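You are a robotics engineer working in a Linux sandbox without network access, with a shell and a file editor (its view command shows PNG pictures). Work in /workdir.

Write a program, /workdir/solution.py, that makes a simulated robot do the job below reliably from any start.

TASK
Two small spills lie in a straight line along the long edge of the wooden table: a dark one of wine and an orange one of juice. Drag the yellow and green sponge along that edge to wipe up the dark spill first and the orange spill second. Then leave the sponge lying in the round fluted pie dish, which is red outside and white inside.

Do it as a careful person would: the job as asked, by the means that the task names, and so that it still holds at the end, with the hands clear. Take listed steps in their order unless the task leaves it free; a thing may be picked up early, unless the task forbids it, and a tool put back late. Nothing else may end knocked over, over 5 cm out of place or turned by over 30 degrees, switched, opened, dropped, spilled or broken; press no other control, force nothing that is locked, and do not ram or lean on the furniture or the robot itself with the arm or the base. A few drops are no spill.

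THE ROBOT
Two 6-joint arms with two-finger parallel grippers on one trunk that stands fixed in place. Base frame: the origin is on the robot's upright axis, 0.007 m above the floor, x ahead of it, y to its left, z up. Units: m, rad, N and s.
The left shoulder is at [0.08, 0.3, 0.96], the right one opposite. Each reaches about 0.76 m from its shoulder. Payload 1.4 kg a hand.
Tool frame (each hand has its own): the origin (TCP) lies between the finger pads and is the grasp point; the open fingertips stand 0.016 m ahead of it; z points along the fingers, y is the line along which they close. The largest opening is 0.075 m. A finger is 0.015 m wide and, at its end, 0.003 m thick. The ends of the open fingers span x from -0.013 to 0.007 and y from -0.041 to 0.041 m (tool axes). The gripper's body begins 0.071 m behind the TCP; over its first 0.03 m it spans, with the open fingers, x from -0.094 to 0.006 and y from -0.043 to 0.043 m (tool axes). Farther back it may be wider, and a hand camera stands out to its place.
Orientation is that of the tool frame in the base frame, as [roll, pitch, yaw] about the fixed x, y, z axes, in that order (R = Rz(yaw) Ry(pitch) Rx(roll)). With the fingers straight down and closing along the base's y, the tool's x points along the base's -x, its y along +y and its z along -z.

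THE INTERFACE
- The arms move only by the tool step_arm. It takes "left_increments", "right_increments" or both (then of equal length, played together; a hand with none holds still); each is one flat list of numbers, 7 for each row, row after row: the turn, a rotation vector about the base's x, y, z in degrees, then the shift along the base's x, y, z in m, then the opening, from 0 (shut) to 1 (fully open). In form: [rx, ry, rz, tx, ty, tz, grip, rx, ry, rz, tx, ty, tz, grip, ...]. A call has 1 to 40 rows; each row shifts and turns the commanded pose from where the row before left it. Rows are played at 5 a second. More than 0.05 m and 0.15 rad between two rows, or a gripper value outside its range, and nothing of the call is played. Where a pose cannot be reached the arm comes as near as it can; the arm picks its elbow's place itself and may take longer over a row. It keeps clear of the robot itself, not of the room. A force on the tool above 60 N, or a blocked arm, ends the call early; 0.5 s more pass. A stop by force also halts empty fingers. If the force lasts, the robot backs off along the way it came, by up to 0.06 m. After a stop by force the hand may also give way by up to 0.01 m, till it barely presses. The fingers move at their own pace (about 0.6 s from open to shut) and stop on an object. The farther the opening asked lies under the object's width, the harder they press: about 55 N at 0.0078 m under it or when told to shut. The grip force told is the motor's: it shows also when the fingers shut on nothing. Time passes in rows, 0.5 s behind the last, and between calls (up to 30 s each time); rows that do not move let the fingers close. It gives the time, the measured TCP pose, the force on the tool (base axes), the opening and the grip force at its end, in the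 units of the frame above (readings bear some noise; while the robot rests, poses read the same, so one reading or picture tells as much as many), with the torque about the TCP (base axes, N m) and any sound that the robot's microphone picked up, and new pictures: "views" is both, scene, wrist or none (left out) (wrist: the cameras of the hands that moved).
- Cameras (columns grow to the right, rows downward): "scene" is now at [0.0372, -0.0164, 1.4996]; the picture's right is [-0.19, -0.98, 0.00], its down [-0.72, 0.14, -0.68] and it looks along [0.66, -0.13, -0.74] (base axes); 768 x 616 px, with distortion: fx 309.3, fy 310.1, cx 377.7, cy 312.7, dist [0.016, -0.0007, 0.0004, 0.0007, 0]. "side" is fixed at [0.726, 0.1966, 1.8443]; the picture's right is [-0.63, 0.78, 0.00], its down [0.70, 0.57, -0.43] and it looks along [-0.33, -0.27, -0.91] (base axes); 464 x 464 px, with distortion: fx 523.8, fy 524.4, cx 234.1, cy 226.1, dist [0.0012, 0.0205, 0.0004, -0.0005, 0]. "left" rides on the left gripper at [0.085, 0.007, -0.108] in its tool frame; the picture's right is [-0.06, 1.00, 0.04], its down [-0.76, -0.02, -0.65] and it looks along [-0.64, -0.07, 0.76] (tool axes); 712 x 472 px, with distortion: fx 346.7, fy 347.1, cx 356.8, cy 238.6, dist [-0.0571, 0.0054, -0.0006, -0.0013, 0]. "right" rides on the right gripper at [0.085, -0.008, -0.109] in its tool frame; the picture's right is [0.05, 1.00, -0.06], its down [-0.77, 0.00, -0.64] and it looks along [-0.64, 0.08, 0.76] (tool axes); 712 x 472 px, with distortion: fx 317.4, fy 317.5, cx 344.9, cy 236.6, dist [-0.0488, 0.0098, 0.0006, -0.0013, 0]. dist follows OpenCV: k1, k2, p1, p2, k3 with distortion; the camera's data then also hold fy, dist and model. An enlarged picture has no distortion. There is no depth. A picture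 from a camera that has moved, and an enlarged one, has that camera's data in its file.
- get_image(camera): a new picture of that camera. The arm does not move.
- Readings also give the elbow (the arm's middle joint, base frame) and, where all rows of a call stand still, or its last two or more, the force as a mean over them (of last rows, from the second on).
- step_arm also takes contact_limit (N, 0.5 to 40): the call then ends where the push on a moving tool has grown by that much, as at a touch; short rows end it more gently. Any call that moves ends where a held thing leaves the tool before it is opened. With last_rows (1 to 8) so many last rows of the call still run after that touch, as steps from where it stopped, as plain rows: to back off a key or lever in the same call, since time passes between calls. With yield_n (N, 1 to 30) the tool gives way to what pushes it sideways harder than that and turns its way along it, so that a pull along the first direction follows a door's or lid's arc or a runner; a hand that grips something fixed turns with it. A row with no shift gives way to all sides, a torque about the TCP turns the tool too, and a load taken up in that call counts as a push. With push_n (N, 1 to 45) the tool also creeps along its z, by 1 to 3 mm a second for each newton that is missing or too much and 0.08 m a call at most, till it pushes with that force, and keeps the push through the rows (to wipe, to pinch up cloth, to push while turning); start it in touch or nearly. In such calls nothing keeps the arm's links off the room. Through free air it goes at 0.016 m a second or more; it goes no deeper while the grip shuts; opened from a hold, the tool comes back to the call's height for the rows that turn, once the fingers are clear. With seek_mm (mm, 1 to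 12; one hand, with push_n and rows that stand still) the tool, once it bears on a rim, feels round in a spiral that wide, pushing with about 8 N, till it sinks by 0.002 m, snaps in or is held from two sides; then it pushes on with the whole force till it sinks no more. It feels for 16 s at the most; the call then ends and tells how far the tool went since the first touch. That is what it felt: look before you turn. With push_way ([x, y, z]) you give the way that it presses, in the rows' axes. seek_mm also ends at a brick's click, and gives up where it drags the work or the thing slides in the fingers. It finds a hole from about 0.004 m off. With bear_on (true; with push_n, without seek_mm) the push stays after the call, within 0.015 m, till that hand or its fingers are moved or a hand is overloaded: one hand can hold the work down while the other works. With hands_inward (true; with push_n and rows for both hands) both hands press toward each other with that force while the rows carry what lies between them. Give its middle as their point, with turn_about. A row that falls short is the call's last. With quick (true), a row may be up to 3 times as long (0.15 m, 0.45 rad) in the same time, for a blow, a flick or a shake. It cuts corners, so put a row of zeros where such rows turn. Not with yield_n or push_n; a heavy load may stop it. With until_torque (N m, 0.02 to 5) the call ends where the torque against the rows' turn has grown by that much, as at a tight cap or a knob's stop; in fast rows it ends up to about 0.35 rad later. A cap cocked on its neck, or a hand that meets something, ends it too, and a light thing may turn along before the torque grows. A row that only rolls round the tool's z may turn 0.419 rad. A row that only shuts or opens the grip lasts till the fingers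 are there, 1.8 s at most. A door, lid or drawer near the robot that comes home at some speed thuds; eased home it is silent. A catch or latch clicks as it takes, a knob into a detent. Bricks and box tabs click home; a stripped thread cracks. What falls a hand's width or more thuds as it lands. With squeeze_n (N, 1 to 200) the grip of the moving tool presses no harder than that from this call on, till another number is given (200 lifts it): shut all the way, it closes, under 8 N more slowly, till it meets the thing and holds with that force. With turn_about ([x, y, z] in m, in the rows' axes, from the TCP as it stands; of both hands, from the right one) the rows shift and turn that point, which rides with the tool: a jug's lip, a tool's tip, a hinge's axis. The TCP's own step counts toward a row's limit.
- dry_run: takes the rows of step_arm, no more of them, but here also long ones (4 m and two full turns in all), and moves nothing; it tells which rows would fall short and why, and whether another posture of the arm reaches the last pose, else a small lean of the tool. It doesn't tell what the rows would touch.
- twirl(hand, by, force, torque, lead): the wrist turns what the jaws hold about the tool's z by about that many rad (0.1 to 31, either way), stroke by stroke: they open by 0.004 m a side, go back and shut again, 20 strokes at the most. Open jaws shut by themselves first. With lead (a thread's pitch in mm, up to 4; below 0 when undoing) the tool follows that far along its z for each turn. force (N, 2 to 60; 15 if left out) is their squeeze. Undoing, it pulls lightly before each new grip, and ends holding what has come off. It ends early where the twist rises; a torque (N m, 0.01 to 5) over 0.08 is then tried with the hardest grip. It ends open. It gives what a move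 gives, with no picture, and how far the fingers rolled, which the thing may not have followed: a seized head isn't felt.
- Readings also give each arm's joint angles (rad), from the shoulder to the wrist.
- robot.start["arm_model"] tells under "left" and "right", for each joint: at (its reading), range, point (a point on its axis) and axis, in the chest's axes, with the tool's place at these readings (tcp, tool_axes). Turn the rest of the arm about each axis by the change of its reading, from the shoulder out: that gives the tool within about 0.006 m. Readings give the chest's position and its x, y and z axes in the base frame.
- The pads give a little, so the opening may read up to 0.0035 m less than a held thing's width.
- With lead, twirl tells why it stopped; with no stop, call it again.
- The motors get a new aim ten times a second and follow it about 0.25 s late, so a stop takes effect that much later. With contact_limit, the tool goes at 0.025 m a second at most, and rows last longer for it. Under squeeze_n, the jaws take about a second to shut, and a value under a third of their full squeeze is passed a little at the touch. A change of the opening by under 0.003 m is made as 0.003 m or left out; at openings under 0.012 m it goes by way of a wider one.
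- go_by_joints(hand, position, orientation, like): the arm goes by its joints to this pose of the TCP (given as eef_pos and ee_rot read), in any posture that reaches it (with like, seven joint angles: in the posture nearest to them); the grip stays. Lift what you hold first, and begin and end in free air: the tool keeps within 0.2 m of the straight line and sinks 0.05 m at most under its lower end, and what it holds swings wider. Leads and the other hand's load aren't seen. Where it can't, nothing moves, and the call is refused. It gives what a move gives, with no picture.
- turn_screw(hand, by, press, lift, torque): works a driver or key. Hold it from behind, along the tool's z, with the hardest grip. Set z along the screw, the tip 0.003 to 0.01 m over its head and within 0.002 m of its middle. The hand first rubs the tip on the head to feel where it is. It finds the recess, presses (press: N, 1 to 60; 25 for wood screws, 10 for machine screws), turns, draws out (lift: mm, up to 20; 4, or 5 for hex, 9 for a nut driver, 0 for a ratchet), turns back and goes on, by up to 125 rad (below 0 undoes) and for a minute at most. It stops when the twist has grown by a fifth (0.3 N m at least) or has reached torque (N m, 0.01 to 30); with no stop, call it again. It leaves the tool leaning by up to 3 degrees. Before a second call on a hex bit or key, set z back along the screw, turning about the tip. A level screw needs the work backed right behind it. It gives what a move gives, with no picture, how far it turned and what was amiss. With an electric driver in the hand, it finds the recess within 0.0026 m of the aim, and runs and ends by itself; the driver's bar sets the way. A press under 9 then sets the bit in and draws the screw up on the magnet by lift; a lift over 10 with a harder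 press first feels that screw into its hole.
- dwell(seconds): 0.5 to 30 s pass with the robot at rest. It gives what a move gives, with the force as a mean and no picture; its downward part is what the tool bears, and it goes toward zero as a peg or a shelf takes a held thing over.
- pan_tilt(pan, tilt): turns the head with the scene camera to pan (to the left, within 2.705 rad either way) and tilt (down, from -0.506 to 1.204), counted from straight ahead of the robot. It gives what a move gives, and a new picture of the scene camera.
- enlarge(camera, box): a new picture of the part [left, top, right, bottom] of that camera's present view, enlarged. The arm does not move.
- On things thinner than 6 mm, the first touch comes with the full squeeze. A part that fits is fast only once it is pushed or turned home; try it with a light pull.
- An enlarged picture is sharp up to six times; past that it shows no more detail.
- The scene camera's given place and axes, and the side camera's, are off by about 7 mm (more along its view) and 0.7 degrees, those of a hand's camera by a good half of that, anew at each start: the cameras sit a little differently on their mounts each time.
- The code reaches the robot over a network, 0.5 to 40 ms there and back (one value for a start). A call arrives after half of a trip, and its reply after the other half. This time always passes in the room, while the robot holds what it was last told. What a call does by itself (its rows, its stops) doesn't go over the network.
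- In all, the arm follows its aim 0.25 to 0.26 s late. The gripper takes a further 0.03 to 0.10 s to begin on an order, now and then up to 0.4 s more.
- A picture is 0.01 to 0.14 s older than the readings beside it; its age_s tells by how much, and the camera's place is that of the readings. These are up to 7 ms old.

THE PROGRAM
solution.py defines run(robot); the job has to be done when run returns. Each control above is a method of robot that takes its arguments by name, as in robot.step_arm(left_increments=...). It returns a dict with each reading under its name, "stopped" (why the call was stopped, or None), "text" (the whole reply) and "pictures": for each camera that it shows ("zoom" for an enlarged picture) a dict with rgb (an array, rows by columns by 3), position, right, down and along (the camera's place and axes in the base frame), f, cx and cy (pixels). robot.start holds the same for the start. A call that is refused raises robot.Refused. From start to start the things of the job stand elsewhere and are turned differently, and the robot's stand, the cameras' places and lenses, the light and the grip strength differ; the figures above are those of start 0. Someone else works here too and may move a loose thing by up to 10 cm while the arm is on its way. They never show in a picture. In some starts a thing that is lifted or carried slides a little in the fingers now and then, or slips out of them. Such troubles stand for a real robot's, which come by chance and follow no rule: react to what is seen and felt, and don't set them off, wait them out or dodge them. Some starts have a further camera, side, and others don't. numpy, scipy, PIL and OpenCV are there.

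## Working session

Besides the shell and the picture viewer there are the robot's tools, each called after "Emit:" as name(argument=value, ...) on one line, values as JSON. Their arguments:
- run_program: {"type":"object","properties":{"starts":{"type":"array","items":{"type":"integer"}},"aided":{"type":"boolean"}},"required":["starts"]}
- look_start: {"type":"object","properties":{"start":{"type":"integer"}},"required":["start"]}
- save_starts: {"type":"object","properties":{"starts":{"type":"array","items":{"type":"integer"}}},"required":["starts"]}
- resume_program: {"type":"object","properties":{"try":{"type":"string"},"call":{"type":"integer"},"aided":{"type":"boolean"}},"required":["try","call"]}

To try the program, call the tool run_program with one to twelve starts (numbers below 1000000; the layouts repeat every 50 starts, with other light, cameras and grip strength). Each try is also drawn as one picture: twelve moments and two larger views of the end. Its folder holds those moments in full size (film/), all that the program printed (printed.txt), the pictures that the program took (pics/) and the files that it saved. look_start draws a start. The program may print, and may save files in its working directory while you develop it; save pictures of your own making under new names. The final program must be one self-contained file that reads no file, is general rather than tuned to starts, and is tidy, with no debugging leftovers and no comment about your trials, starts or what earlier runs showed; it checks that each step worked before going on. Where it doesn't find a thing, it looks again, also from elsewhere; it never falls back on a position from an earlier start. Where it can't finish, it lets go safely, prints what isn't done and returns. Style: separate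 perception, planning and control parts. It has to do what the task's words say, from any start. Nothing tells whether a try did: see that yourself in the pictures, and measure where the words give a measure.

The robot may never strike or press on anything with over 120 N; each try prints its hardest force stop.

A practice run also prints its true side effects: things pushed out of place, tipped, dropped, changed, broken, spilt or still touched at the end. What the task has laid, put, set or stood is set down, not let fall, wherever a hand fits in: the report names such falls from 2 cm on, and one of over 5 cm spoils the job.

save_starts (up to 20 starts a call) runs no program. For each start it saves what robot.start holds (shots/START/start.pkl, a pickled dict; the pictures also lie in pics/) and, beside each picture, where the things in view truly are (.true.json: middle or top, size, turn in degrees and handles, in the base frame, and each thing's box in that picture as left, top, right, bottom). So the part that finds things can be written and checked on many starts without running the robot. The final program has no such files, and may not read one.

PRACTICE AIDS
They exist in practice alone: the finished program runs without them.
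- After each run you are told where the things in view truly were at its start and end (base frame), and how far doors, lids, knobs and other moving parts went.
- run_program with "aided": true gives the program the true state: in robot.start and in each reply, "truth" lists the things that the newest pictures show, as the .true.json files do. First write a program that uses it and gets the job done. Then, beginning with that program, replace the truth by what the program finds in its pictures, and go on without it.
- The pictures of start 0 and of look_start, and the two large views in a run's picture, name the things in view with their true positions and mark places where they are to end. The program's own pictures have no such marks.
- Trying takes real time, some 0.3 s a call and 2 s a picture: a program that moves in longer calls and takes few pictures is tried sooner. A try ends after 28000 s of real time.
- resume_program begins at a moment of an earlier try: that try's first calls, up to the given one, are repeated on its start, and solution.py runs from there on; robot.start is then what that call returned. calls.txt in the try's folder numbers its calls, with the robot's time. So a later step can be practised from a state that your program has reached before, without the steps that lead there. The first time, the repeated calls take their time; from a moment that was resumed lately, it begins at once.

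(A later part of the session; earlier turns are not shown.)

```bash
cd /workdir && cat src/b_perc.py
```

```text
# ======================================================================================
# Perception
# ======================================================================================

class Picture:
    """A picture, the lens model that it was taken with, and a mask of what is to be ignored."""

    def __init__(self, data, shift=0.0):
        self.rgb = np.ascontiguousarray(data["rgb"], np.uint8)
        self.hidden = np.zeros(self.rgb.shape[:2], np.uint8)
        self.size = np.array(self.rgb.shape[1::-1])
        self.position = np.array(data["position"], float) + shift
        self.axes = Rotation.from_matrix(np.array([data["right"], data["down"], data["along"]], float).T).as_matrix()
        self.focal = np.array([data["f"], data.get("fy", data["f"])], float)
        self.middle = np.array([data["cx"], data["cy"]], float)
        self.lens = np.array(data.get("dist", np.zeros(5)), float)

    def project(self, points):
        local = (points - self.position) @ self.axes
        depth = np.maximum(local[..., 2], 0.3 * length(local[..., :2]) + 1e-6)
        x, y = local[..., 0] / depth, local[..., 1] / depth
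        k1, k2, p1, p2, k3 = self.lens
        r2 = np.minimum(x * x + y * y, 3.0)
        gain = 1 + r2 * (k1 + r2 * (k2 + r2 * k3))
        bent = np.stack([x * gain + 2 * p1 * x * y + p2 * (r2 + 2 * x * x),
                         y * gain + 2 * p2 * x * y + p1 * (r2 + 2 * y * y)], -1)
        return bent * self.focal + self.middle

    def on_level(self, pixels, height):
        """Where the pixels' rays meet a level plane."""
        bent = (np.asarray(pixels, float).reshape(-1, 1, 2) - self.middle) / self.focal
        rays = at_height(cv2.undistortPoints(bent, np.eye(3), self.lens)[:, 0], 1.0) @ self.axes.T
        return self.position + rays * ((height - self.position[2]) / np.minimum(rays[:, 2:], -1e-3))

    def cover(self, *shapes):
        """The pixels covered by convex shapes, each given as a set of points."""
        mask = np.zeros_like(self.hidden)
        for shape in shapes:
            cv2.fillConvexPoly(mask, cv2.convexHull(self.project(shape).round().astype(np.int32)), 1)
        return mask

    def hide_spheres(self, centres, radii):
        circle = heading(compass(16))[:, :2]
        self.hidden |= self.cover(*(centre + radius * circle @ np.linalg.svd([centre - self.position])[2][1:]
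                                    for centre, radius in zip(centres, radii)))

    def hide_vessel(self, centre, foot, rim):
        """Ignore a round vessel; its foot and its rim are each a (radius, height)."""
        circle = heading(compass(24))[:, :2]
        self.hidden |= self.cover(np.concatenate([at_height(centre + radius * circle, z) for radius, z in (foot, rim)]))


class TopView:
    """A picture redrawn from straight above, on a level rectangle."""

    def __init__(self, picture, area, height, step):
        self.step = step
        along, across = (np.arange(-half, half, step) for half in area.half)
        self.points = area.to_base(np.stack(np.meshgrid(along, across), -1))
        pixels = picture.project(at_height(self.points, height)).astype(np.float32)
        self.rgb = cv2.remap(picture.rgb, pixels, None, cv2.INTER_LINEAR)
        self.seen = cv2.remap(1 - picture.hidden, pixels, None, cv2.INTER_NEAREST) > 0


def hsv(rgb):
    """Hue in degrees (-60 to 300), saturation and value (0 to 1)."""
    smooth = cv2.GaussianBlur(rgb.astype(np.float32) / 255, (0, 0), 1.0)
    hue, saturation, value = cv2.split(cv2.cvtColor(smooth, cv2.COLOR_RGB2HSV))
    return (hue + 60) % 360 - 60, saturation, value


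def linear_colours(rgb):
    return cv2.split(cv2.GaussianBlur((rgb.astype(np.float32) / 255) ** 2.2, (0, 0), 0.8))


def morph(mask, operation, radius):
    kernel = cv2.getStructuringElement(cv2.MORPH_ELLIPSE, (2 * radius + 1, 2 * radius + 1))
    return cv2.morphologyEx(mask.astype(np.uint8), operation, kernel) > 0


def blobs(mask, least):
    """The connected parts of a mask with at least so many pixels, largest first."""
    _, labels, stats, _ = cv2.connectedComponentsWithStats(mask.astype(np.uint8))
    areas = stats[1:, cv2.CC_STAT_AREA]
    return [labels == i + 1 for i in np.argsort(-areas) if areas[i] >= least]


def outline(mask, seen):
    """Rows and columns round the largest part of a mask, without those next to the unseen."""
    contours = cv2.findContours(mask.astype(np.uint8), cv2.RETR_EXTERNAL, cv2.CHAIN_APPROX_NONE)[0]
    columns, rows = max(contours, key=len)[:, 0].T
    certain = morph(np.pad(seen, 1), cv2.MORPH_ERODE, 3)[rows + 1, columns + 1]
    return rows[certain], columns[certain]


def smallest_rectangle(points):
    centre, size, angle = cv2.minAreaRect((1000 * points).astype(np.float32))
    yaw = np.radians(angle + (90 if size[0] < size[1] else 0))
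    return Rectangle(np.array(centre) / 1000, yaw % np.pi, np.sort(size)[::-1] / 2000)


def aligned_rectangle(points, yaw):
    axes = turn("z", yaw)[:2, :2]
    low, high = (points @ axes).min(0), (points @ axes).max(0)
    return Rectangle(axes @ (low + high) / 2, yaw, (high - low) / 2)


def find_table(picture, height):
    """The wooden top: the largest smooth brown patch, with each side moved onto its edge."""
    view = TopView(picture, Rectangle(np.array([0.6, 0.0]), 0.0, np.array([0.45, 0.9])), height, 0.004)
    hue, saturation, value = hsv(view.rgb)
    chroma = saturation * value
    slope = np.hypot(*np.gradient(np.log(value + 0.02)))
    wood = view.seen & (hue > -8) & (hue < 45) & (saturation > 0.3) & (slope < 0.07)
    least = round(0.08 / view.step ** 2)
    if wood.sum() < least:
        return None
    wood &= chroma > 0.55 * np.sort(chroma[wood])[-least]
    patches = blobs(morph(wood, cv2.MORPH_OPEN, 3), least)
    if not patches:
        return None
    rough = smallest_rectangle(view.points[patches[0]]).grown(np.array([0.35, 0.1]))
    fits = [snap_to_edges(picture, replace(rough, yaw=rough.yaw + change), height)
            for change in np.radians(np.arange(-8, 8.1, 0.5))]
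    table = max(fits, key=lambda fit: fit[0])[1]
    return table if table.half[0] > 1.3 * table.half[1] > 0.2 else None


def first_peak(profile):
    """Index of the first peak that is at least half as high as the highest."""
    return np.argmax((profile == ndimage.maximum_filter1d(profile, 5)) & (profile >= 0.5 * profile.max()))


def snap_to_edges(picture, area, height):
    """How sharply the brown ends at four lines within an area, and the rectangle that they make."""
    view = TopView(picture, area, height, 0.003)
    _, saturation, value = hsv(view.rgb)
    strength, sides = 0.0, []
    for axis, half in zip((1, 0), area.half):
        rise = (np.gradient(saturation * value, axis=axis) * view.seen).sum(1 - axis)
        middle = len(rise) // 2
        first, last = middle - first_peak(rise[middle::-1]), middle + first_peak(-rise[middle:])
        strength += rise[first] - rise[last]
        sides.append(np.array([first, last]) * view.step - half)
    return strength, Rectangle(area.to_base(np.mean(sides, 1)), area.yaw, np.ptp(sides, axis=1) / 2)


def fit_circle(points):
    """Centre, radius, and which of the points lie on the circle."""
    linear = np.linalg.lstsq(np.c_[2 * points, np.ones(len(points))], length(points) ** 2, rcond=None)[0]
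    guess = np.r_[linear[:2], np.sqrt(linear[2] + linear[:2] @ linear[:2])]
    fit = optimize.least_squares(lambda x: length(points - x[:2]) - x[2], guess, loss="cauchy", f_scale=0.003)
    return fit.x[:2], fit.x[2], np.abs(fit.fun) < 0.006


def find_dish(picture, table, height):
    """The pie dish: a large pale patch whose outline is a circle at the height of the rim."""
    view = TopView(picture, table.grown(0.08), height + DISH_HEIGHT, 0.002)
    pale = cv2.GaussianBlur(view.rgb[..., 1], (0, 0), 1.0)
    top = view.seen & (table.inside(view.points) > 0)
    if not top.any():
        return None
    wood, white = np.percentile(pale[top], [40, 97])
    for patch in blobs(morph(view.seen & (pale > 0.55 * wood + 0.45 * white), cv2.MORPH_OPEN, 2), 2000):
        rim = view.points[outline(patch, view.seen)]
        if len(rim) < 100:
            continue
        centre, radius, on_circle = fit_circle(rim)
        if 0.09 < radius < 0.17 and on_circle.mean() > 0.6 and on_circle.sum() * view.step > 2.2 * radius:
            return Dish(centre, radius + 0.002)
    return None


def sponge_colours(rgb):
    """Masks of the green scourer and of the yellow foam."""
    hue, saturation, value = hsv(rgb)
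    green = (hue > 72) & (hue < 185) & (saturation > 0.16) & (saturation * value > 0.03)
    yellow = (hue > 38) & (hue <= 72) & (saturation > 0.45) & (value > 0.12)
    return morph(green, cv2.MORPH_OPEN, 2), morph(yellow, cv2.MORPH_OPEN, 2)


def find_sponge(picture, table, height):
    """The sponge's pose, from the outline of its green layer."""
    view = TopView(picture, table.grown(0.04), height + SPONGE[2] - SCOURER / 2, 0.001)
    for patch in blobs(sponge_colours(view.rgb)[0] & view.seen, 3000):
        top = smallest_rectangle(view.points[patch])
        if np.abs(2 * top.half - SPONGE[:2]).max() < 0.014 and table.inside(top.centre) > -0.01:
            return lying(top.centre, height, top.yaw)
    return None


def sponge_has_moved(picture, sponge):
    """Whether green shows beside the place where the sponge lay, or is missing on its top."""
    area = Rectangle(place_of(sponge)[:2], yaw_of(sponge), SPONGE[:2] / 2)
    view = TopView(picture, area.grown(0.05), place_of(sponge)[2] + SPONGE[2] - SCOURER / 2, 0.001)
    green, depth = sponge_colours(view.rgb)[0], area.inside(view.points)
    return bool(blobs(view.seen & np.where(green, depth < -0.008, depth > 0.008), 150))


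def find_edges(picture, tint, pose, corners, reach):
    """Points on a block's outline, the outline's normals there, and the pixels nearby where a tint ends."""
    corners = corners[ConvexHull(picture.project(carried(pose, corners)), qhull_options="QJ").vertices]
    following = np.roll(corners, -1, 0)
    sides = picture.project(carried(pose, following)) - picture.project(carried(pose, corners))
    side, share = np.divmod(np.interp(np.arange(60) / 60 * length(sides).sum(),
                                      np.r_[0, np.cumsum(length(sides))], range(len(sides) + 1)), 1)
    side = side.astype(int)
    points = corners[side] + share[:, None] * (following - corners)[side]
    normals = sides[side, ::-1] * (1, -1) / length(sides[side])[:, None]
    pixels = picture.project(carried(pose, points))[:, None] + np.arange(-reach, reach, 0.25)[:, None] * normals[:, None]
    profiles, seen = (cv2.remap(layer, pixels.astype(np.float32), None, cv2.INTER_LINEAR)
                      for layer in (tint, 1 - picture.hidden))
    drops = -ndimage.gaussian_filter1d(profiles, 5, order=1, mode="nearest") * ndimage.minimum_filter1d(seen, 25)
    sharp = (seen[:, 4 * reach] > 0) & (drops.max(1) > 0.007)
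    return points[sharp], normals[sharp], pixels[sharp, drops[sharp].argmax(1)]


def fit_block(picture, layers, guess):
    """How many edge points agree with the best pose near a guess, and that pose."""
    def pose(x):
        return frame(place_of(guess) + 0.1 * x[:3], Rotation.from_rotvec(x[3:]).as_matrix() @ axes_of(guess))

    def gaps(x):
        return ((picture.project(carried(pose(x), points)) - pixels) * normals).sum(1)

    x = np.zeros(6)
    for reach in (36, 24, 16, 10, 7, 5):
        edges = [find_edges(picture, tint, pose(x), corners, reach) for tint, corners in layers]
        points, normals, pixels = map(np.concatenate, zip(*edges))
        x = optimize.least_squares(lambda x: np.r_[gaps(x), np.repeat(2 * reach * x[3:5], 20), x], x,
                                   loss="cauchy", f_scale=reach / 4, max_nfev=20).x
    return (np.abs(gaps(x)) < 2.0).sum(), pose(x)


def fit_sponge(picture, guess):
    """The sponge's pose as a hand camera sees it: its block fitted to the edges of its two colours."""
    near = picture.cover(carried(guess, sponge_points(margin=0.06))) > picture.hidden
    patches = blobs(sponge_colours(picture.rgb)[0] & near, 400)
    if not patches:
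        return None
    foot = place_of(guess)[2]
    centre = picture.on_level(np.argwhere(np.any(patches, 0)).mean(0)[::-1], foot + SPONGE[2] - SCOURER / 2)[0]
    red, green, blue = np.log(np.array(linear_colours(picture.rgb)) + np.float32(0.003))
    layers = ((green - red, sponge_points(SPONGE[2] - SCOURER)), (2 * green - red - blue, sponge_points()))
    fits = [fit_block(picture, layers, start) for start in (guess, lying(centre, foot, yaw_of(guess)))]
    support, pose = max(fits, key=lambda fit: fit[0])
    return pose if support >= 40 else None


def wood_level(values, seen, step):
    """The median of what is seen within 0.13 m along the grain."""
    reach = round(0.13 / step)
    padded = np.pad(np.where(seen, values, np.inf), ((0, 0), (reach, reach)), constant_values=np.inf)
    windows = np.sort(np.lib.stride_tricks.sliding_window_view(padded, 2 * reach + 1, axis=1)[..., ::3], -1)
    level = np.take_along_axis(windows, np.isfinite(windows).sum(-1, keepdims=True) // 2, -1)[..., 0]
    return np.where(np.isfinite(level), level, values)


def find_glasses(picture, scene):
    """The centres of the glasses, from the dark red discs of the wine in them."""
    level = scene.height + WINE_LEVEL
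    view = TopView(picture, scene.table, level, 0.002)
    behind = picture.position[:2] + (view.points - picture.position[:2]) * (
        (picture.position[2] - scene.height) / (picture.position[2] - level))
    seen = view.seen & (scene.table.inside(behind) > 0.006)
    red, green, _ = linear_colours(view.rgb)
    wood = np.sqrt(wood_level(green, seen, view.step) * np.median(green[seen]))
    wine = morph(seen & (green < 0.3 * wood) & (red > 1.3 * green), cv2.MORPH_OPEN, 1)
    disc = cv2.getStructuringElement(cv2.MORPH_ELLIPSE, (33, 33))
    bare, filled = (cv2.filter2D(mask.astype(float), -1, disc / disc.sum(), borderType=cv2.BORDER_CONSTANT)
                    for mask in (wine, morph(wine, cv2.MORPH_CLOSE, 10)))
    share = cv2.GaussianBlur(bare, (0, 0), 1.5) * (filled > 0.63)
    share[length(view.points - scene.dish.centre) < scene.dish.radius + 0.025] = 0
    centres = []
    while share.any():
        centres.append(view.points[np.unravel_index(share.argmax(), share.shape)])
        share[length(view.points - centres[-1]) < 1.8 * GLASS_RADIUS] = 0
    return centres


class Stains:
    """How far each spot of the top departs from the wood, in warmth and in yellowness.

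    Both are differences between colour channels, so that the white sheen drops out, and both
    are given in units of the wood's own scatter.
    """

    def __init__(self, picture, scene, wet_areas):
        self.view = view = TopView(picture, scene.table.grown(-0.01), scene.height, 0.002)
        red, green, blue = linear_colours(view.rgb)
        dry = view.seen.copy()
        for area in wet_areas:
            dry &= area.inside(view.points) < -0.005
        warm, yellow = (wood_level(channel - blue, dry, view.step) for channel in (red, green))
        warm = np.maximum(warm, 1e-3)
        warmth = (red - blue) / warm
        colour = np.stack([warmth - 1, (green - blue - yellow * warmth) / warm], -1)
        self.colour = colour / (1.48 * np.median(np.abs(colour[dry]), 0) + 1e-4)
        purity = (red - blue) / (red + 1e-3)
        self.grey = purity < 0.75 * np.median(purity[dry])

    def trace(self, allowed, tints):
        """Points round the most sharply bounded patch of one of the tints, centred on an allowed spot."""
        view = self.view
        centres = 2 * np.argwhere((allowed & view.seen)[::2, ::2])
        spokes = heading(compass(24))[:, None, :2] * np.arange(0.008, 0.05, view.step)[:, None]
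        cells = (centres[:, None, None] + spokes / view.step).round().astype(int)
        rows, columns = np.moveaxis(np.clip(cells, 0, np.array(view.seen.shape) - 1), -1, 0)
        seen = view.seen[rows, columns]
        best, points = 2.6, None
        for tint in heading(np.radians(tints))[:, :2]:
            profile = (self.colour @ tint)[rows, columns]
            drop = (profile[..., :-3] - profile[..., 3:]) * (seen[..., :-3] & seen[..., 3:])
            sharpness = np.sort(drop.max(-1), -1)[:, 3:12].mean(-1)
            if sharpness.max(initial=0) > best:
                i = sharpness.argmax()
                rim = np.arange(24), drop[i].argmax(-1) + 2
                best, points = sharpness[i], view.points[rows[i][rim], columns[i][rim]]
        return points

    def describe(self, name, points, yaw):
        area = aligned_rectangle(points, yaw)
        colour = np.median(self.colour[length(self.view.points - points.mean(0)) < 0.012], 0)
        return Spill(name, area, colour, Rectangle(np.zeros(2), 0.0, area.half))

    def shows(self, spill):
        return self.view.seen[length(spill.area.to_local(self.view.points) / spill.area.half) < 1].mean() > 0.85

    def remains(self, spill):
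        """The rectangle round what is left of a spill, in the frame of its area; None if it is gone."""
        contrast = length(spill.colour)
        wet = self.view.seen & (spill.area.inside(self.view.points) > -0.012)
        wet &= length(self.colour - spill.colour) < 0.6 * contrast + 1.0
        wet &= self.colour @ spill.colour / contrast > max(0.55 * contrast, 3.5)
        if spill.name == "wine":
            wet &= self.grey
        patches = blobs(morph(wet, cv2.MORPH_OPEN, 1), 10)
        if not patches:
            return None
        return aligned_rectangle(spill.area.to_local(self.view.points[np.any(patches, 0)]), 0.0)


def find_spills(picture, scene):
    """The dark spill, and the orange one that lies in line with it along the table."""
    stains = Stains(picture, scene, [])
    wine = stains.trace(stains.grey & (stains.colour[..., 0] < -6), [180])
    if wine is None:
        return None
    area = aligned_rectangle(wine, scene.table.yaw)
    stains = Stains(picture, scene, [area])
    along, across = np.moveaxis(np.abs(area.to_local(stains.view.points)), -1, 0)
    juice = stains.trace((across < 0.025) & (along > 0.08) & (along < 0.35), np.arange(-90, 91, 30))
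    if juice is None:
        return None
    yaw = area.yaw + (np.pi if area.to_local(juice.mean(0))[0] < 0 else 0.0)
    return [stains.describe("wine", wine, yaw), stains.describe("juice", juice, yaw)]


class Eyes:
    """Takes the pictures and keeps the scene up to date."""

    HEAD_TURNS = ((0.0, 0.8), (0.35, 0.9), (-0.35, 0.9), (0.0, 0.6))

    def __init__(self, rig):
        self.rig = rig
        self.scene = Scene()
        self.overview = None

    def prepare(self, data):
        picture = Picture(data)
        for arm in self.rig.arms:
            centres, radii = arm.spheres(arm.solve(self.rig.pose(arm))[0], self.rig.width(arm))
            picture.hide_spheres(centres, radii + 0.018)
        return picture

    def close_up(self):
        """A new picture of the table, enlarged to fill it."""
        scene, area = self.scene, self.scene.table.grown(0.03)
        pixels = self.overview.project(np.r_[area.corners(scene.height), area.corners(scene.height + DISH_HEIGHT)])
        box = np.clip([pixels.min(0), pixels.max(0)], 0, self.overview.size).astype(int)
        return self.prepare(self.rig.robot.enlarge(camera="scene", box=box.ravel().tolist())["pictures"]["zoom"])

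    def survey(self):
        """With the arms out of the way, find everything; turn the head if something is missing."""
        robot, scene = self.rig.robot, self.scene
        for direction in (None, *self.HEAD_TURNS):
            if direction or scene.table is None:
                reply = robot.pan_tilt(pan=direction[0], tilt=direction[1]) if direction else robot.get_image(camera="scene")
                self.overview = self.prepare(reply["pictures"]["scene"])
                scene.eye, scene.table = self.overview.position, find_table(self.overview, scene.height)
            missing = self.find_all(self.close_up()) if scene.table else "table"
            if not missing:
                return
        raise Setback(f"the {missing} could not be found")

    def find_all(self, picture):
        """Fill in the scene; returns the name of what is missing, if anything."""
        scene = self.scene
        dish = find_dish(picture, scene.table, scene.height)
        if dish is None:
            return "pie dish"
        sponge = find_sponge(picture, scene.table, scene.height)
        if sponge is not None and dish.holds(sponge):
            sponge = find_sponge(picture, scene.table, scene.height + DISH_FLOOR)
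        if sponge is None:
            return "sponge"
        scene.dish, scene.sponge = dish, sponge
        picture.hidden |= picture.cover(carried(sponge, sponge_points(margin=0.004)))
        self.update_glasses(picture, clear_view=True)
        if scene.spills is None:
            scene.spills = find_spills(picture, scene)
        else:
            self.update_spills(picture)
        return "spills" if scene.spills is None else None

    def glance(self):
        """Update whatever the arms leave in view; returns the picture."""
        scene, picture = self.scene, self.close_up()
        dish = find_dish(picture, scene.table, scene.height)
        if dish and abs(dish.radius - scene.dish.radius) < 0.006:
            scene.dish = dish
        self.update_glasses(picture, clear_view=False)
        return picture

    def update_glasses(self, picture, clear_view):
        """A known glass is given up only where it is seen again, or has clearly been moved."""
        scene, dish, top = self.scene, self.scene.dish, self.scene.height

        def is_near(glass, others, reach):
            return any(length(glass - other) < reach for other in others)

        picture.hide_vessel(dish.centre, (dish.radius - 0.01, top), (dish.radius + 0.004, top + DISH_HEIGHT))
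        found = [glass for glass in find_glasses(picture, scene) if clear_view or is_near(glass, scene.glasses, 0.12)]
        scene.glasses = found + [glass for glass in scene.glasses if not is_near(glass, found, 0.12 if clear_view else 0.02)]
        for glass in scene.glasses:
            picture.hide_vessel(glass, (GLASS_RADIUS, top), (GLASS_RADIUS + 0.008, top + GLASS_HEIGHT))

    def update_spills(self, picture):
        """See what is left of the spill that is due; returns whether its place is in view."""
        spills = self.scene.spills
        if not spills or not spills[0].wipes:
            return True
        stains = Stains(picture, self.scene, [spill.area for spill in spills])
        if not stains.shows(spills[0]):
            return False
        spills[0].wet = stains.remains(spills[0])
        if spills[0].wet is None:
            print(f"The {spills.pop(0).name} spill is wiped up.")
        return True

    def measure_sponge(self, arm, expected):
        """The sponge's pose by a hand's camera; None if it does not show near the expected one."""
        picture = Picture(self.rig.robot.get_image(camera=arm.name)["pictures"][arm.name], -arm.error)
        tool, spheres = self.rig.pose(arm), hand_spheres(self.rig.width(arm))
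        fingers = spheres[spheres[:, 2] > -0.05]
        picture.hidden |= morph(picture.cover(*(carried(tool, fingers[side * fingers[:, 1] > 0, :3])
                                                for side in (-1, 1))), cv2.MORPH_DILATE, 14)
        seen = fit_sponge(picture, expected)
        if seen is None:
            return None
        # The sponge lies level, so any tilt that shows is an error in the hand's reading.
        tilt = Rotation.from_rotvec(np.cross(axes_of(seen)[:, 2], UP))
        place = place_of(tool) + tilt.apply(place_of(seen) - place_of(tool))
        return lying(place, place[2], yaw_of(seen))
```

```bash
cd /workdir && cat src/c_plan.py
```

```text
# ======================================================================================
# Planning
# ======================================================================================

GRIP_WIDTH = 0.036      # the fingers' gap while they hold the sponge
CARRY = 0.035           # how high the sponge is carried over what lies below it
WIPE_MARGIN = 0.016     # how far the sponge's track reaches beyond a spill
CHANGE = 1.5            # the cost of letting go of the sponge and taking it anew
DRAG, DRAG_EFFORT = 2.0, 8.0   # the cost of a drag under the fingertips, and of each metre of it
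BLOCKED = 1000.0        # the cost from which on a pose or a plan is impossible
YAWS = compass(24)
SPOT_SPACING = 0.03


@dataclass(eq=False)
class Grip:
    """The sponge between the fingers, across its width."""
    arm: Arm
    tool: np.ndarray     # the tool's pose in the sponge's frame
    cost: float = 0.0
    opening = FULL_OPENING

    @staticmethod
    def backed_off(tool, share=1.0):
        return shifted(tool, share * (0.025 * UP - 0.05 * tool[..., :3, 2]))

    def sponge_at(self, tool):
        return tool @ np.linalg.inv(self.tool)


@dataclass(eq=False)
class Pin:
    """The sponge pressed to the table under the shut fingertips."""
    arm: Arm
    tool: np.ndarray
    opening = 0.0

    @staticmethod
    def backed_off(tool, share=1.0):
        return shifted(tool, share * 0.035 * UP)


@dataclass
class Move:
    purpose: str         # "take", "wipe", "place", "set aside", "drag" or "drag over"
    hold: object         # a Grip or a Pin
    route: np.ndarray    # tool poses that lead to where the work begins
    sponges: np.ndarray  # the sponge's poses during the work


def list_grips(arms):
    """Leaning the hand and holding the sponge off-centre both add reach."""
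    return [Grip(arm, frame([-np.copysign(offset, lean), 0.0, 0.025], tool_axes(0, lean)), 15 * offset + 0.004 * abs(lean - 15))
            for arm, lean, offset in product(arms, (-30, -15, 0, 15, 25, 35, 42), (0.0, 0.02))]


def list_pins():
    """Tool poses with the fingertips at the origin and the camera to one side, and their costs."""
    azimuth, lean, roll = np.array(list(product(range(-60, 61, 15), (35, 45, 54, 62, 68, 73), (-88, -70, 70, 88)))).T
    axes = tool_axes(azimuth, lean, roll)
    return frame(axes @ (0.003, 0.0, 0.003 - FINGERTIP), axes), 0.05 * np.maximum(lean - 54, 0) + 0.01 * (88 - abs(roll))


def drag_points(sponges, ways):
    """Where the fingertips press, from the sponge's origin: well behind the middle, or it would tip over."""
    ways = ways / length(ways)[..., None]
    to_edge = 1 / np.abs(np.einsum("...i,...ij", ways, axes_of(sponges)) / (SPONGE / 2)).max(-1, keepdims=True)
    return SPONGE[2] * UP - np.minimum(to_edge - 0.012, 0.028) * ways


def rest_pose(arm):
    """Beside the robot, out of the head camera's view of the table."""
    azimuth = 55 * arm.side
    return frame(arm.base + 0.25 * heading(np.radians(azimuth)) + 0.1 * UP, tool_axes(azimuth, 20))


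def first_way_to_rest(arm, tool):
    """Up and in, and only then aside, since nothing is known of the table yet."""
    out = place_of(tool)[:2] - arm.base[:2]
    place = arm.base[:2] + out * min(1.0, 0.25 / length(out))
    return [frame(at_height(place, max(1.02, place_of(tool)[2])), axes_of(tool)), rest_pose(arm)]


def pressing(arm, tool, force):
    """The command under which the soft joints bring the tool to a pose where it exerts a force on the sponge."""
    joints = arm.solve(shifted(tool, 0.0015 * force * UP))[0]
    levers = (place_of(arm.tool(joints + 1e-4 * np.eye(6))) - place_of(arm.tool(joints))) / 1e-4
    return arm.tool(joints + levers @ force / JOINT_STIFFNESS)


def strain(room):
    """The cost of having only a share of the room that is wanted."""
    return 5 * (1 - np.minimum(room, 1)) ** 2 + BLOCKED * (room < 0)


def cheapest(costs, count):
    """The indices of the few lowest costs that are possible at all."""
    return [np.unravel_index(i, costs.shape) for i in np.argsort(costs, None)[:count] if costs.flat[i] < BLOCKED]


class Workspace:
    """Judges poses by their reach and their clearance, and finds routes between them."""

    SPONGE_SPHERES = np.array(list(product((-0.033, 0, 0.033), (-0.018, 0.018), [SPONGE[2] / 2])))
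    PINS, PIN_COSTS = list_pins()

    def __init__(self, scene, caution=0.0):
        self.scene, self.caution = scene, caution   # caution: further clearance that is wanted
        self.random = np.random.default_rng(0)

    def room_from_things(self, centres, radii, doubt):
        """The share of the wanted clearance that spheres keep from the dish's wall and from the glasses."""
        dish = self.scene.dish
        x, y, z = np.moveaxis(centres - self.scene.height * UP, -1, 0)
        out = np.sqrt((x - dish.centre[0]) ** 2 + (y - dish.centre[1]) ** 2) - dish.radius + DISH_WALL
        up_the_wall = np.clip((out * DISH_WALL + z * DISH_HEIGHT) / (DISH_WALL ** 2 + DISH_HEIGHT ** 2), 0, 1)
        gap = np.sqrt((out - up_the_wall * DISH_WALL) ** 2 + (z - up_the_wall * DISH_HEIGHT) ** 2) - radii
        room = gap / (0.018 + doubt)
        above = np.maximum(z - GLASS_HEIGHT, 0)
        for glass in self.scene.glasses:
            beside = np.maximum(np.sqrt((x - glass[0]) ** 2 + (y - glass[1]) ** 2) - GLASS_RADIUS, 0)
            room = np.minimum(room, (np.sqrt(beside ** 2 + above ** 2) - radii - 0.005) / (0.03 + doubt))
        return room.min(-1)

    def arm_cost(self, arm, tools, opening, ground=0.0):
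        scene = self.scene
        joints, spare = arm.solve(tools)
        room, reached = spare / 0.02, spare > 0
        centres, radii = arm.spheres(joints[reached], opening)
        # The hand's true tilt is uncertain, so parts far from the TCP need more clearance.
        doubt = self.caution + 0.13 * np.minimum(length(centres[:1] - place_of(tools[reached][:1])[:, None]), 0.16)
        ground = np.maximum(ground, DISH_FLOOR * (length(centres[..., :2] - scene.dish.centre) < scene.dish.radius))
        above = np.maximum(centres[..., 2] - scene.height - ground, 0)
        beside = np.minimum(scene.table.inside(centres) + 0.03, 0)
        from_table = ((np.sqrt(above ** 2 + beside ** 2) - radii) / (0.003 + doubt)).min(-1)
        room[reached] = np.min([room[reached], from_table, self.room_from_things(centres, radii, doubt)], 0)
        return strain(room) + 0.4 * np.maximum(1 - spare / 0.08, 0) ** 2

    def sponge_cost(self, sponges, spills=()):
        """The sponge stays over the table, off the things on it, and off the given spills."""
        centres, radius = carried(sponges, self.SPONGE_SPHERES), SPONGE[2] / 2
        room = np.minimum(self.room_from_things(centres, radius, 0.0),
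                          (self.scene.table.inside(place_of(sponges)) - 0.01) / 0.045)
        for spill in spills:
            room = np.minimum(room, (-spill.area.inside(centres).max(-1) - radius) / 0.025)
        return strain(room)

    def handling_cost(self, hold, sponges):
        """What it costs to take or to leave the sponge in these poses."""
        tools = sponges @ hold.tool
        costs = self.arm_cost(hold.arm, tools, hold.opening)
        free = costs < BLOCKED
        costs[free] = np.maximum(costs[free], self.arm_cost(hold.arm, hold.backed_off(tools[free]), hold.opening))
        return costs

    def pin_costs(self, arm, tracks):
        """What it costs to lead the fingertips along each track of points, with each of the pins."""
        costs = np.zeros((len(tracks), len(self.PINS)))
        for points in np.swapaxes(tracks, 0, 1):
            i, j = np.nonzero(costs < BLOCKED)
            costs[i, j] = np.maximum(costs[i, j], self.arm_cost(arm, shifted(self.PINS[j], points[i]), Pin.opening))
        return costs + self.PIN_COSTS

    def sight_gap(self, arm, tools, point):
        """How far the arm keeps from the head camera's line of sight to a point on the table."""
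        centres, radii = arm.spheres(arm.solve(tools)[0], FULL_OPENING)
        sight = at_height(point, self.scene.height) - self.scene.eye
        return (length(np.cross(centres - self.scene.eye, sight)) / length(sight) - radii).min(-1)

    def lookout(self, hold, sponge):
        """A pose well clear of everything, in which both the hand's and the head's camera see the sponge."""
        tools = shifted(sponge @ hold.tool, self.random.uniform((-0.16, -0.16, 0.06), (0.08, 0.16, 0.16), (1500, 3)))
        sight = place_of(np.linalg.inv(tools) @ sponge) - CAMERA_IN_TOOL
        askew = (np.arctan2(sight[:, :2], sight[:, 2:]) - (-0.5, 0.0)) / (0.2, 0.4)
        hiding = np.maximum(0.04 - self.sight_gap(hold.arm, tools, place_of(sponge)), 0)
        costs = self.arm_cost(hold.arm, tools, FULL_OPENING, SPONGE[2]) + length(askew) ** 4 + 40 * hiding + 3 * length(sight)
        return tools[costs.argmin()]

    def detours(self, arm, start, end, grip, count=160):
        """Tool poses scattered about the way between two others."""
        first, last = arm.solve(np.array([start, end]))[0]
        tools = arm.tool(first + self.random.random((count, 1)) * (last - first))
        scatter = np.linspace(0, 1, count)[:, None] * self.random.normal(size=(count, 4))
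        scatter[:, 2] = np.abs(scatter[:, 2])
        if grip is None:
            return shifted(tools, 0.13 * scatter[:, :3])
        sponges, height = grip.sponge_at(tools), self.scene.height + CARRY + 0.09 * scatter[:, 2]
        return lying(place_of(sponges) + 0.1 * scatter[:, :3], height, yaw_of(sponges) + 0.6 * scatter[:, 3]) @ grip.tool

    def route(self, arm, start, end, opening, grip=None):
        """Tool poses that lead from start to end, empty-handed or with the sponge; None if there is no way."""
        def pose_cost(tools):
            if grip is None:
                return self.arm_cost(arm, tools, opening, SPONGE[2])
            sponges = grip.sponge_at(tools)
            return (self.arm_cost(arm, tools, opening) + self.sponge_cost(sponges, self.scene.spills[1:])
                    + 8 * np.maximum(place_of(sponges)[..., 2] - self.scene.height - CARRY, 0))

        def leg_cost(origins, targets):
            tools = between(origins, targets, 28)
            costs = pose_cost(tools)
            leaving = travel(start, tools) < 0.03
            costs = np.where(leaving, np.minimum(costs, 20), costs)
            return travel(origins, targets) * (1 + 2 * costs.mean(-1)) + BLOCKED * (costs.max(-1) >= BLOCKED)

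        vias = np.r_[[start, end], self.detours(arm, start, end, grip)]
        first, last = leg_cost(start, vias), leg_cost(vias, end)
        i, j = (np.r_[np.arange(len(vias)), self.random.choice(np.argsort(legs)[:70], 300)] for legs in (first, last))
        totals = first[i] + leg_cost(vias[i], vias[j]) + last[j] + 0.03 * (i > 1)
        best = totals.argmin()
        return np.array([vias[i[best]], vias[j[best]], end]) if totals[best] < BLOCKED else None


def half_extents(yaws):
    """How far the sponge's sole reaches along and across a line, when it is turned against it."""
    return np.moveaxis(carried(lying([0, 0], 0, yaws), sponge_points(margin=-0.004)).max(-2)[..., :2], -1, 0)


class Planner:
    """Chooses the next move, looking ahead through the stages that are left: each spill, then the dish."""

    def __init__(self, scene, grips):
        self.scene, self.grips, self.space = scene, grips, Workspace(scene)
        self.arms = list(dict.fromkeys(grip.arm for grip in grips))
        along, across = (np.arange(0.06 - half, half - 0.05, SPOT_SPACING) for half in scene.table.half)
        self.centres = scene.table.to_base(np.stack(np.meshgrid(along, across), -1))
        self.spots = lying(self.centres[:, :, None], scene.height, YAWS)
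        self.onward = []   # for each stage: what is still to pay once the sponge is let go at each spot
        self.now = self.later = self.leaving = None
        self.look_ahead()

    def near(self, values, sponges):
        """The values of the spots that are nearest to the given poses."""
        cells = length(place_of(sponges)[..., None, :2] - self.centres.reshape(-1, 2)).argmin(-1)
        turns = np.round(yaw_of(sponges) / YAWS[1]).astype(int) % values.shape[-1]
        return values.reshape(-1, values.shape[-1])[cells, turns]

    def strokes(self, spill):
        """Ways to wipe along the edge in a grip, over a spill and back in a second lane, and their costs."""
        paths, costs = [], []
        styles = ((0.16, WIPE_MARGIN, 0.0), (0.08, WIPE_MARGIN, 0.3), (0.04, WIPE_MARGIN, 1.0), (0.04, 0.004, 2.5))
        for yaw, (run_up, margin, cost) in product(YAWS, styles):
            along, across = half_extents(yaw)
            lane = max(spill.wet.half[1] + margin - across, margin / 2)
            end = max(spill.wet.half[0] - along, -0.01) + 2 * margin + 0.02 * abs(np.sin(2 * yaw))
            corners = np.array([(-run_up, -lane), (end, -lane), (end, lane), (-min(run_up, 0.07), lane)])
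            paths.append(lying(spill.area.to_base(spill.wet.centre + corners), self.scene.height, spill.area.yaw + yaw))
            costs.append(cost + 40 * lane)
        return np.array(paths), np.array(costs)

    def drags_over(self, stage, sponges):
        """For each pose, the drag that joins the spills' line and goes over a spill, and its cost."""
        spill, yaws = self.scene.spills[stage], yaw_of(sponges)
        x, y = np.moveaxis(spill.area.to_local(place_of(sponges)) - spill.wet.centre, -1, 0)
        along, across = half_extents(yaws - spill.area.yaw)
        way, slack = np.where(x < 0, 1, -1), across - spill.wet.half[1] - 0.01
        lane = np.where(slack > 0, np.clip(y, -slack / 2, slack / 2), np.copysign(slack, y))
        run_up = np.maximum(np.abs(x) - spill.wet.half[0], 0.001)
        swerve = np.clip(lane - y, -0.6 * run_up, 0.6 * run_up)
        end = way * (0.8 * spill.area.half[0] + along + 0.006) - spill.wet.centre[0]
        corners = np.stack([np.stack([x, x + way * np.minimum(run_up, 3 * np.abs(swerve) + 0.001), end], -1),
                            np.stack([y, y + swerve, y + swerve], -1)], -1)
        paths = lying(spill.area.to_base(spill.wet.centre + corners), self.scene.height, yaws[..., None])
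        missed = np.abs(y + swerve - lane) + np.maximum(-slack, 0) + np.maximum(spill.wet.half[0] - np.abs(x), 0)
        return paths, (DRAG + DRAG_EFFORT * np.abs(end - x) + 300 * missed + BLOCKED * (missed > 0.03)
                       + self.space.sponge_cost(paths[..., 1:, :, :], self.scene.spills[stage + 1:]).max(-1))

    def placings(self, arm):
        """Ways from above the rim down to the dish's floor, and their costs; tilting the sponge adds reach."""
        dish = self.scene.dish
        floor = at_height(dish.centre, self.scene.height + DISH_FLOOR)
        out = at_height(floor - arm.base, 0.0)
        out /= length(out)
        poses, costs = [], []
        offsets = np.arange(0, dish.radius - DISH_WALL - 0.028, 0.01)
        for offset, tilt, gap in product(offsets, np.radians([0, 12, 24, 36, 48]), (0, 0.012)):
            axes = Rotation.from_rotvec(tilt * np.cross(out, UP)).as_matrix() @ turn("z", YAWS)
            rise = gap - (sponge_points() @ axes[:, 2].T).min(0)
            fall = rise - SPONGE[2] / 2 * (1 - np.cos(tilt))
            poses.append(frame(floor - offset * out + rise[:, None] * UP, axes))
            costs.append(12 * offset + 250 * fall)
        way_in = np.outer((1.0, 0.5, 0.0), (DISH_HEIGHT - DISH_FLOOR + CARRY) * UP - DISH_WALL * out)
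        return shifted(np.concatenate(poses)[:, None], way_in), np.concatenate(costs)

    def work(self, stage, arm):
        """The ways to do a stage in a grip, and what they cost whatever the grip."""
        spills = self.scene.spills
        paths, costs = self.strokes(spills[stage]) if stage < len(spills) else self.placings(arm)
        return paths, costs + self.space.sponge_cost(paths, spills[stage + 1:]).max(-1)

    def work_costs(self, stage, grip, work):
        paths, costs = work
        moving = self.space.arm_cost(grip.arm, paths @ grip.tool, GRIP_WIDTH).max(-1)
        if stage < len(self.scene.spills):
            return costs + moving
        return costs + np.maximum(moving, self.space.handling_cost(grip, paths[:, -1]))

    def distance_to(self, stage, sponges):
        places = [spill.area.centre for spill in self.scene.spills] + [self.scene.dish.centre]
        return length(place_of(sponges)[..., :2] - places[stage])

    @staticmethod
    def after_dragging(onward, hindrance):
        """What is to pay from each spot if the sponge is first dragged to a better one."""
        steps = DRAG_EFFORT * SPOT_SPACING * np.hypot(*np.mgrid[-1:2, -1:2])[..., None]
        for _ in range(14):
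            onward = np.minimum(onward, 0.3 * hindrance + ndimage.grey_erosion(onward, structure=-steps, mode="nearest"))
        return DRAG + hindrance + onward

    def look_ahead(self):
        """Work back from the last stage. For each grip this gives what the next stage costs (now), what
        those after it cost (later), and what all cost if the sponge is first set down at a spot (leaving)."""
        spills, spots, space = self.scene.spills, self.spots, self.space
        handling = np.stack([space.handling_cost(grip, spots) for grip in self.grips], -1)
        tops = at_height(self.centres, self.scene.height + SPONGE[2]).reshape(-1, 1, 3)
        pinning = np.min([space.pin_costs(arm, tops) for arm in self.arms], (0, 2)).reshape(*spots.shape[:2], 1)
        in_dish = self.distance_to(len(spills), spots) < self.scene.dish.radius
        best = np.zeros(len(self.grips))
        for stage in reversed(range(len(spills) + 1)):
            works = {arm: self.work(stage, arm) for arm in self.arms}
            self.now, self.later = np.array([self.work_costs(stage, g, works[g.arm]).min() for g in self.grips]), best
            direct = self.now + self.later + self.distance_to(stage, spots)[..., None]
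            crowding = space.sponge_cost(spots, spills[stage + 1:]) + BLOCKED * in_dish
            by_drag = by_change = np.inf
            if stage < len(spills):
                paths, by_drag = self.drags_over(stage, spots)
                by_drag += self.near(pinning, paths).max(-1) + self.near(self.onward[0], paths[..., -1, :, :])
            for _ in range(4):
                onward = (handling + [grip.cost for grip in self.grips] + np.minimum(direct, by_change)).min(-1)
                onward = np.minimum(np.minimum(onward, np.roll(onward, len(YAWS) // 2, -1)), by_drag)
                # The sponge never comes to lie quite as planned, so a spot's neighbours count too.
                around = ndimage.uniform_filter(np.minimum(onward, onward.min() + 6), 3, mode=("nearest", "nearest", "wrap"))
                onward = CHANGE + crowding + np.maximum(onward, (onward + around) / 2)
                self.leaving = handling + (onward + space.sponge_cost(spots, spills[stage:]))[..., None]
                by_change = self.leaving.min((0, 1, 2)) + 0.2
                by_drag = np.minimum(by_drag, self.after_dragging(onward, pinning + crowding))
            self.onward.insert(0, onward)
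            best = np.minimum(self.now + self.later, by_change)

    def grip_choices(self):
        """The cheapest ways to grip the sponge where it lies, each with its cost."""
        sponges = self.scene.sponge @ lying([0, 0], 0, compass(2))
        to_spots = np.array([travel(sponge, self.spots) for sponge in sponges])
        costs = np.array([grip.cost + self.space.handling_cost(grip, sponges)
                          + np.minimum(self.now[i] + self.later[i] + self.distance_to(0, sponges),
                                       (self.leaving[..., i] + to_spots).min((1, 2, 3)))
                          for i, grip in enumerate(self.grips)])
        return [(costs[i, side], Move("take", self.grips[i], None, sponges[[side]])) for i, side in cheapest(costs, 5)]

    def drag_choices(self):
        """The cheapest ways to drag the sponge from where it lies, to a better spot or over the spill."""
        sponge, spills = self.scene.sponge, self.scene.spills
        ends = lying(self.centres[length(self.centres - place_of(sponge)[:2]) > 0.025], self.scene.height, yaw_of(sponge))
        paths = np.stack([np.broadcast_to(sponge, ends.shape), between(sponge, ends, 2)[:, 0], ends], 1)
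        costs = (DRAG + DRAG_EFFORT * travel(sponge, ends) + self.near(self.onward[0], ends)
                 + self.space.sponge_cost(between(sponge, ends, 8), spills[1:])[:, 1:].max(-1))
        if spills:
            path, cost = self.drags_over(0, sponge[None])
            cost += self.space.sponge_cost(between(sponge, path[:, 1], 6), spills[1:])[:, 1:].max()
            paths, costs = np.r_[paths, path], np.r_[costs, cost + self.near(self.onward[1], path[:, -1]) - 0.5]
        best = np.argsort(costs)[:50]
        touches = drag_points(sponge, place_of(paths[best, -1]) - place_of(sponge))
        places = place_of(np.concatenate([paths[best, :1], *(between(paths[best, i], paths[best, i + 1], 5) for i in (0, 1)),
                                          Pin.backed_off(paths[best, ::2])], 1))
        costs = costs[best, None] + [self.space.pin_costs(arm, places + touches[:, None]) for arm in self.arms]
        return [(costs[side, i, j],
                 Move("drag" if best[i] < len(ends) else "drag over",
                      Pin(self.arms[side], np.linalg.inv(sponge) @ shifted(self.space.PINS[j], place_of(sponge) + touches[i])),
                      None, paths[best[i]]))
                for side, i, j in cheapest(costs, 4)]

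    def begin(self):
        """The next move of an empty hand; its route ends where the hand looks at the sponge."""
        wary = Workspace(self.scene, caution=0.03)
        for _, move in sorted(self.grip_choices() + self.drag_choices(), key=lambda choice: choice[0]):
            arm = move.hold.arm
            move.route = wary.route(arm, rest_pose(arm), wary.lookout(move.hold, move.sponges[0]), FULL_OPENING)
            if move.route is not None:
                return move
        raise Setback("no hand can get to the sponge and go on with it")

    def proceed(self, grip, tool):
        """The next move with the sponge in hand: the next stage, or to a spot where another hold takes over."""
        index, work = self.grips.index(grip), self.work(0, grip.arm)
        paths = [*work[0], *self.spots.reshape(-1, 1, 4, 4)]
        costs = np.r_[self.work_costs(0, grip, work) + self.later[index] - 0.5, self.leaving[..., index].ravel()]
        starts = np.array([path[0] for path in paths])
        starts[:, 2, 3] = np.maximum(starts[:, 2, 3], self.scene.height + CARRY)
        starts = starts @ grip.tool
        way = travel(tool, starts)
        # Where no route leads to the best choices, nearer ones are tried.
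        for (i,) in dict.fromkeys(choice for weight in (1, 3, 8) for choice in cheapest(costs + weight * way, 4)):
            route = self.space.route(grip.arm, tool, starts[i], GRIP_WIDTH, grip)
            if route is not None:
                purpose = "set aside" if i >= len(work[0]) else "wipe" if self.scene.spills else "place"
                return Move(purpose, grip, route, paths[i])
        raise Setback("there is no way on with the sponge")


def way_out_of_sight(scene, grip, tool):
    """A route that takes arm and sponge out of the head camera's view of the spill that is due."""
    space, area, held = Workspace(scene), scene.spills[0].area, grip.sponge_at(tool)
    steps = space.random.uniform(-1, 1, (3000, 3)) * (0.22, 0.22, 0.7)
    sponges = lying(place_of(held) + steps, scene.height + CARRY, yaw_of(held) + steps[:, 2])
    tools = sponges @ grip.tool
    costs = space.arm_cost(grip.arm, tools, GRIP_WIDTH) + space.sponge_cost(sponges, scene.spills) + 4 * travel(tool, tools)
    for choice in cheapest(costs + BLOCKED * (space.sight_gap(grip.arm, tools, area.centre) < area.half.max() + 0.04), 3):
        route = space.route(grip.arm, tool, tools[choice], GRIP_WIDTH, grip)
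        if route is not None:
            return route
    return None
```

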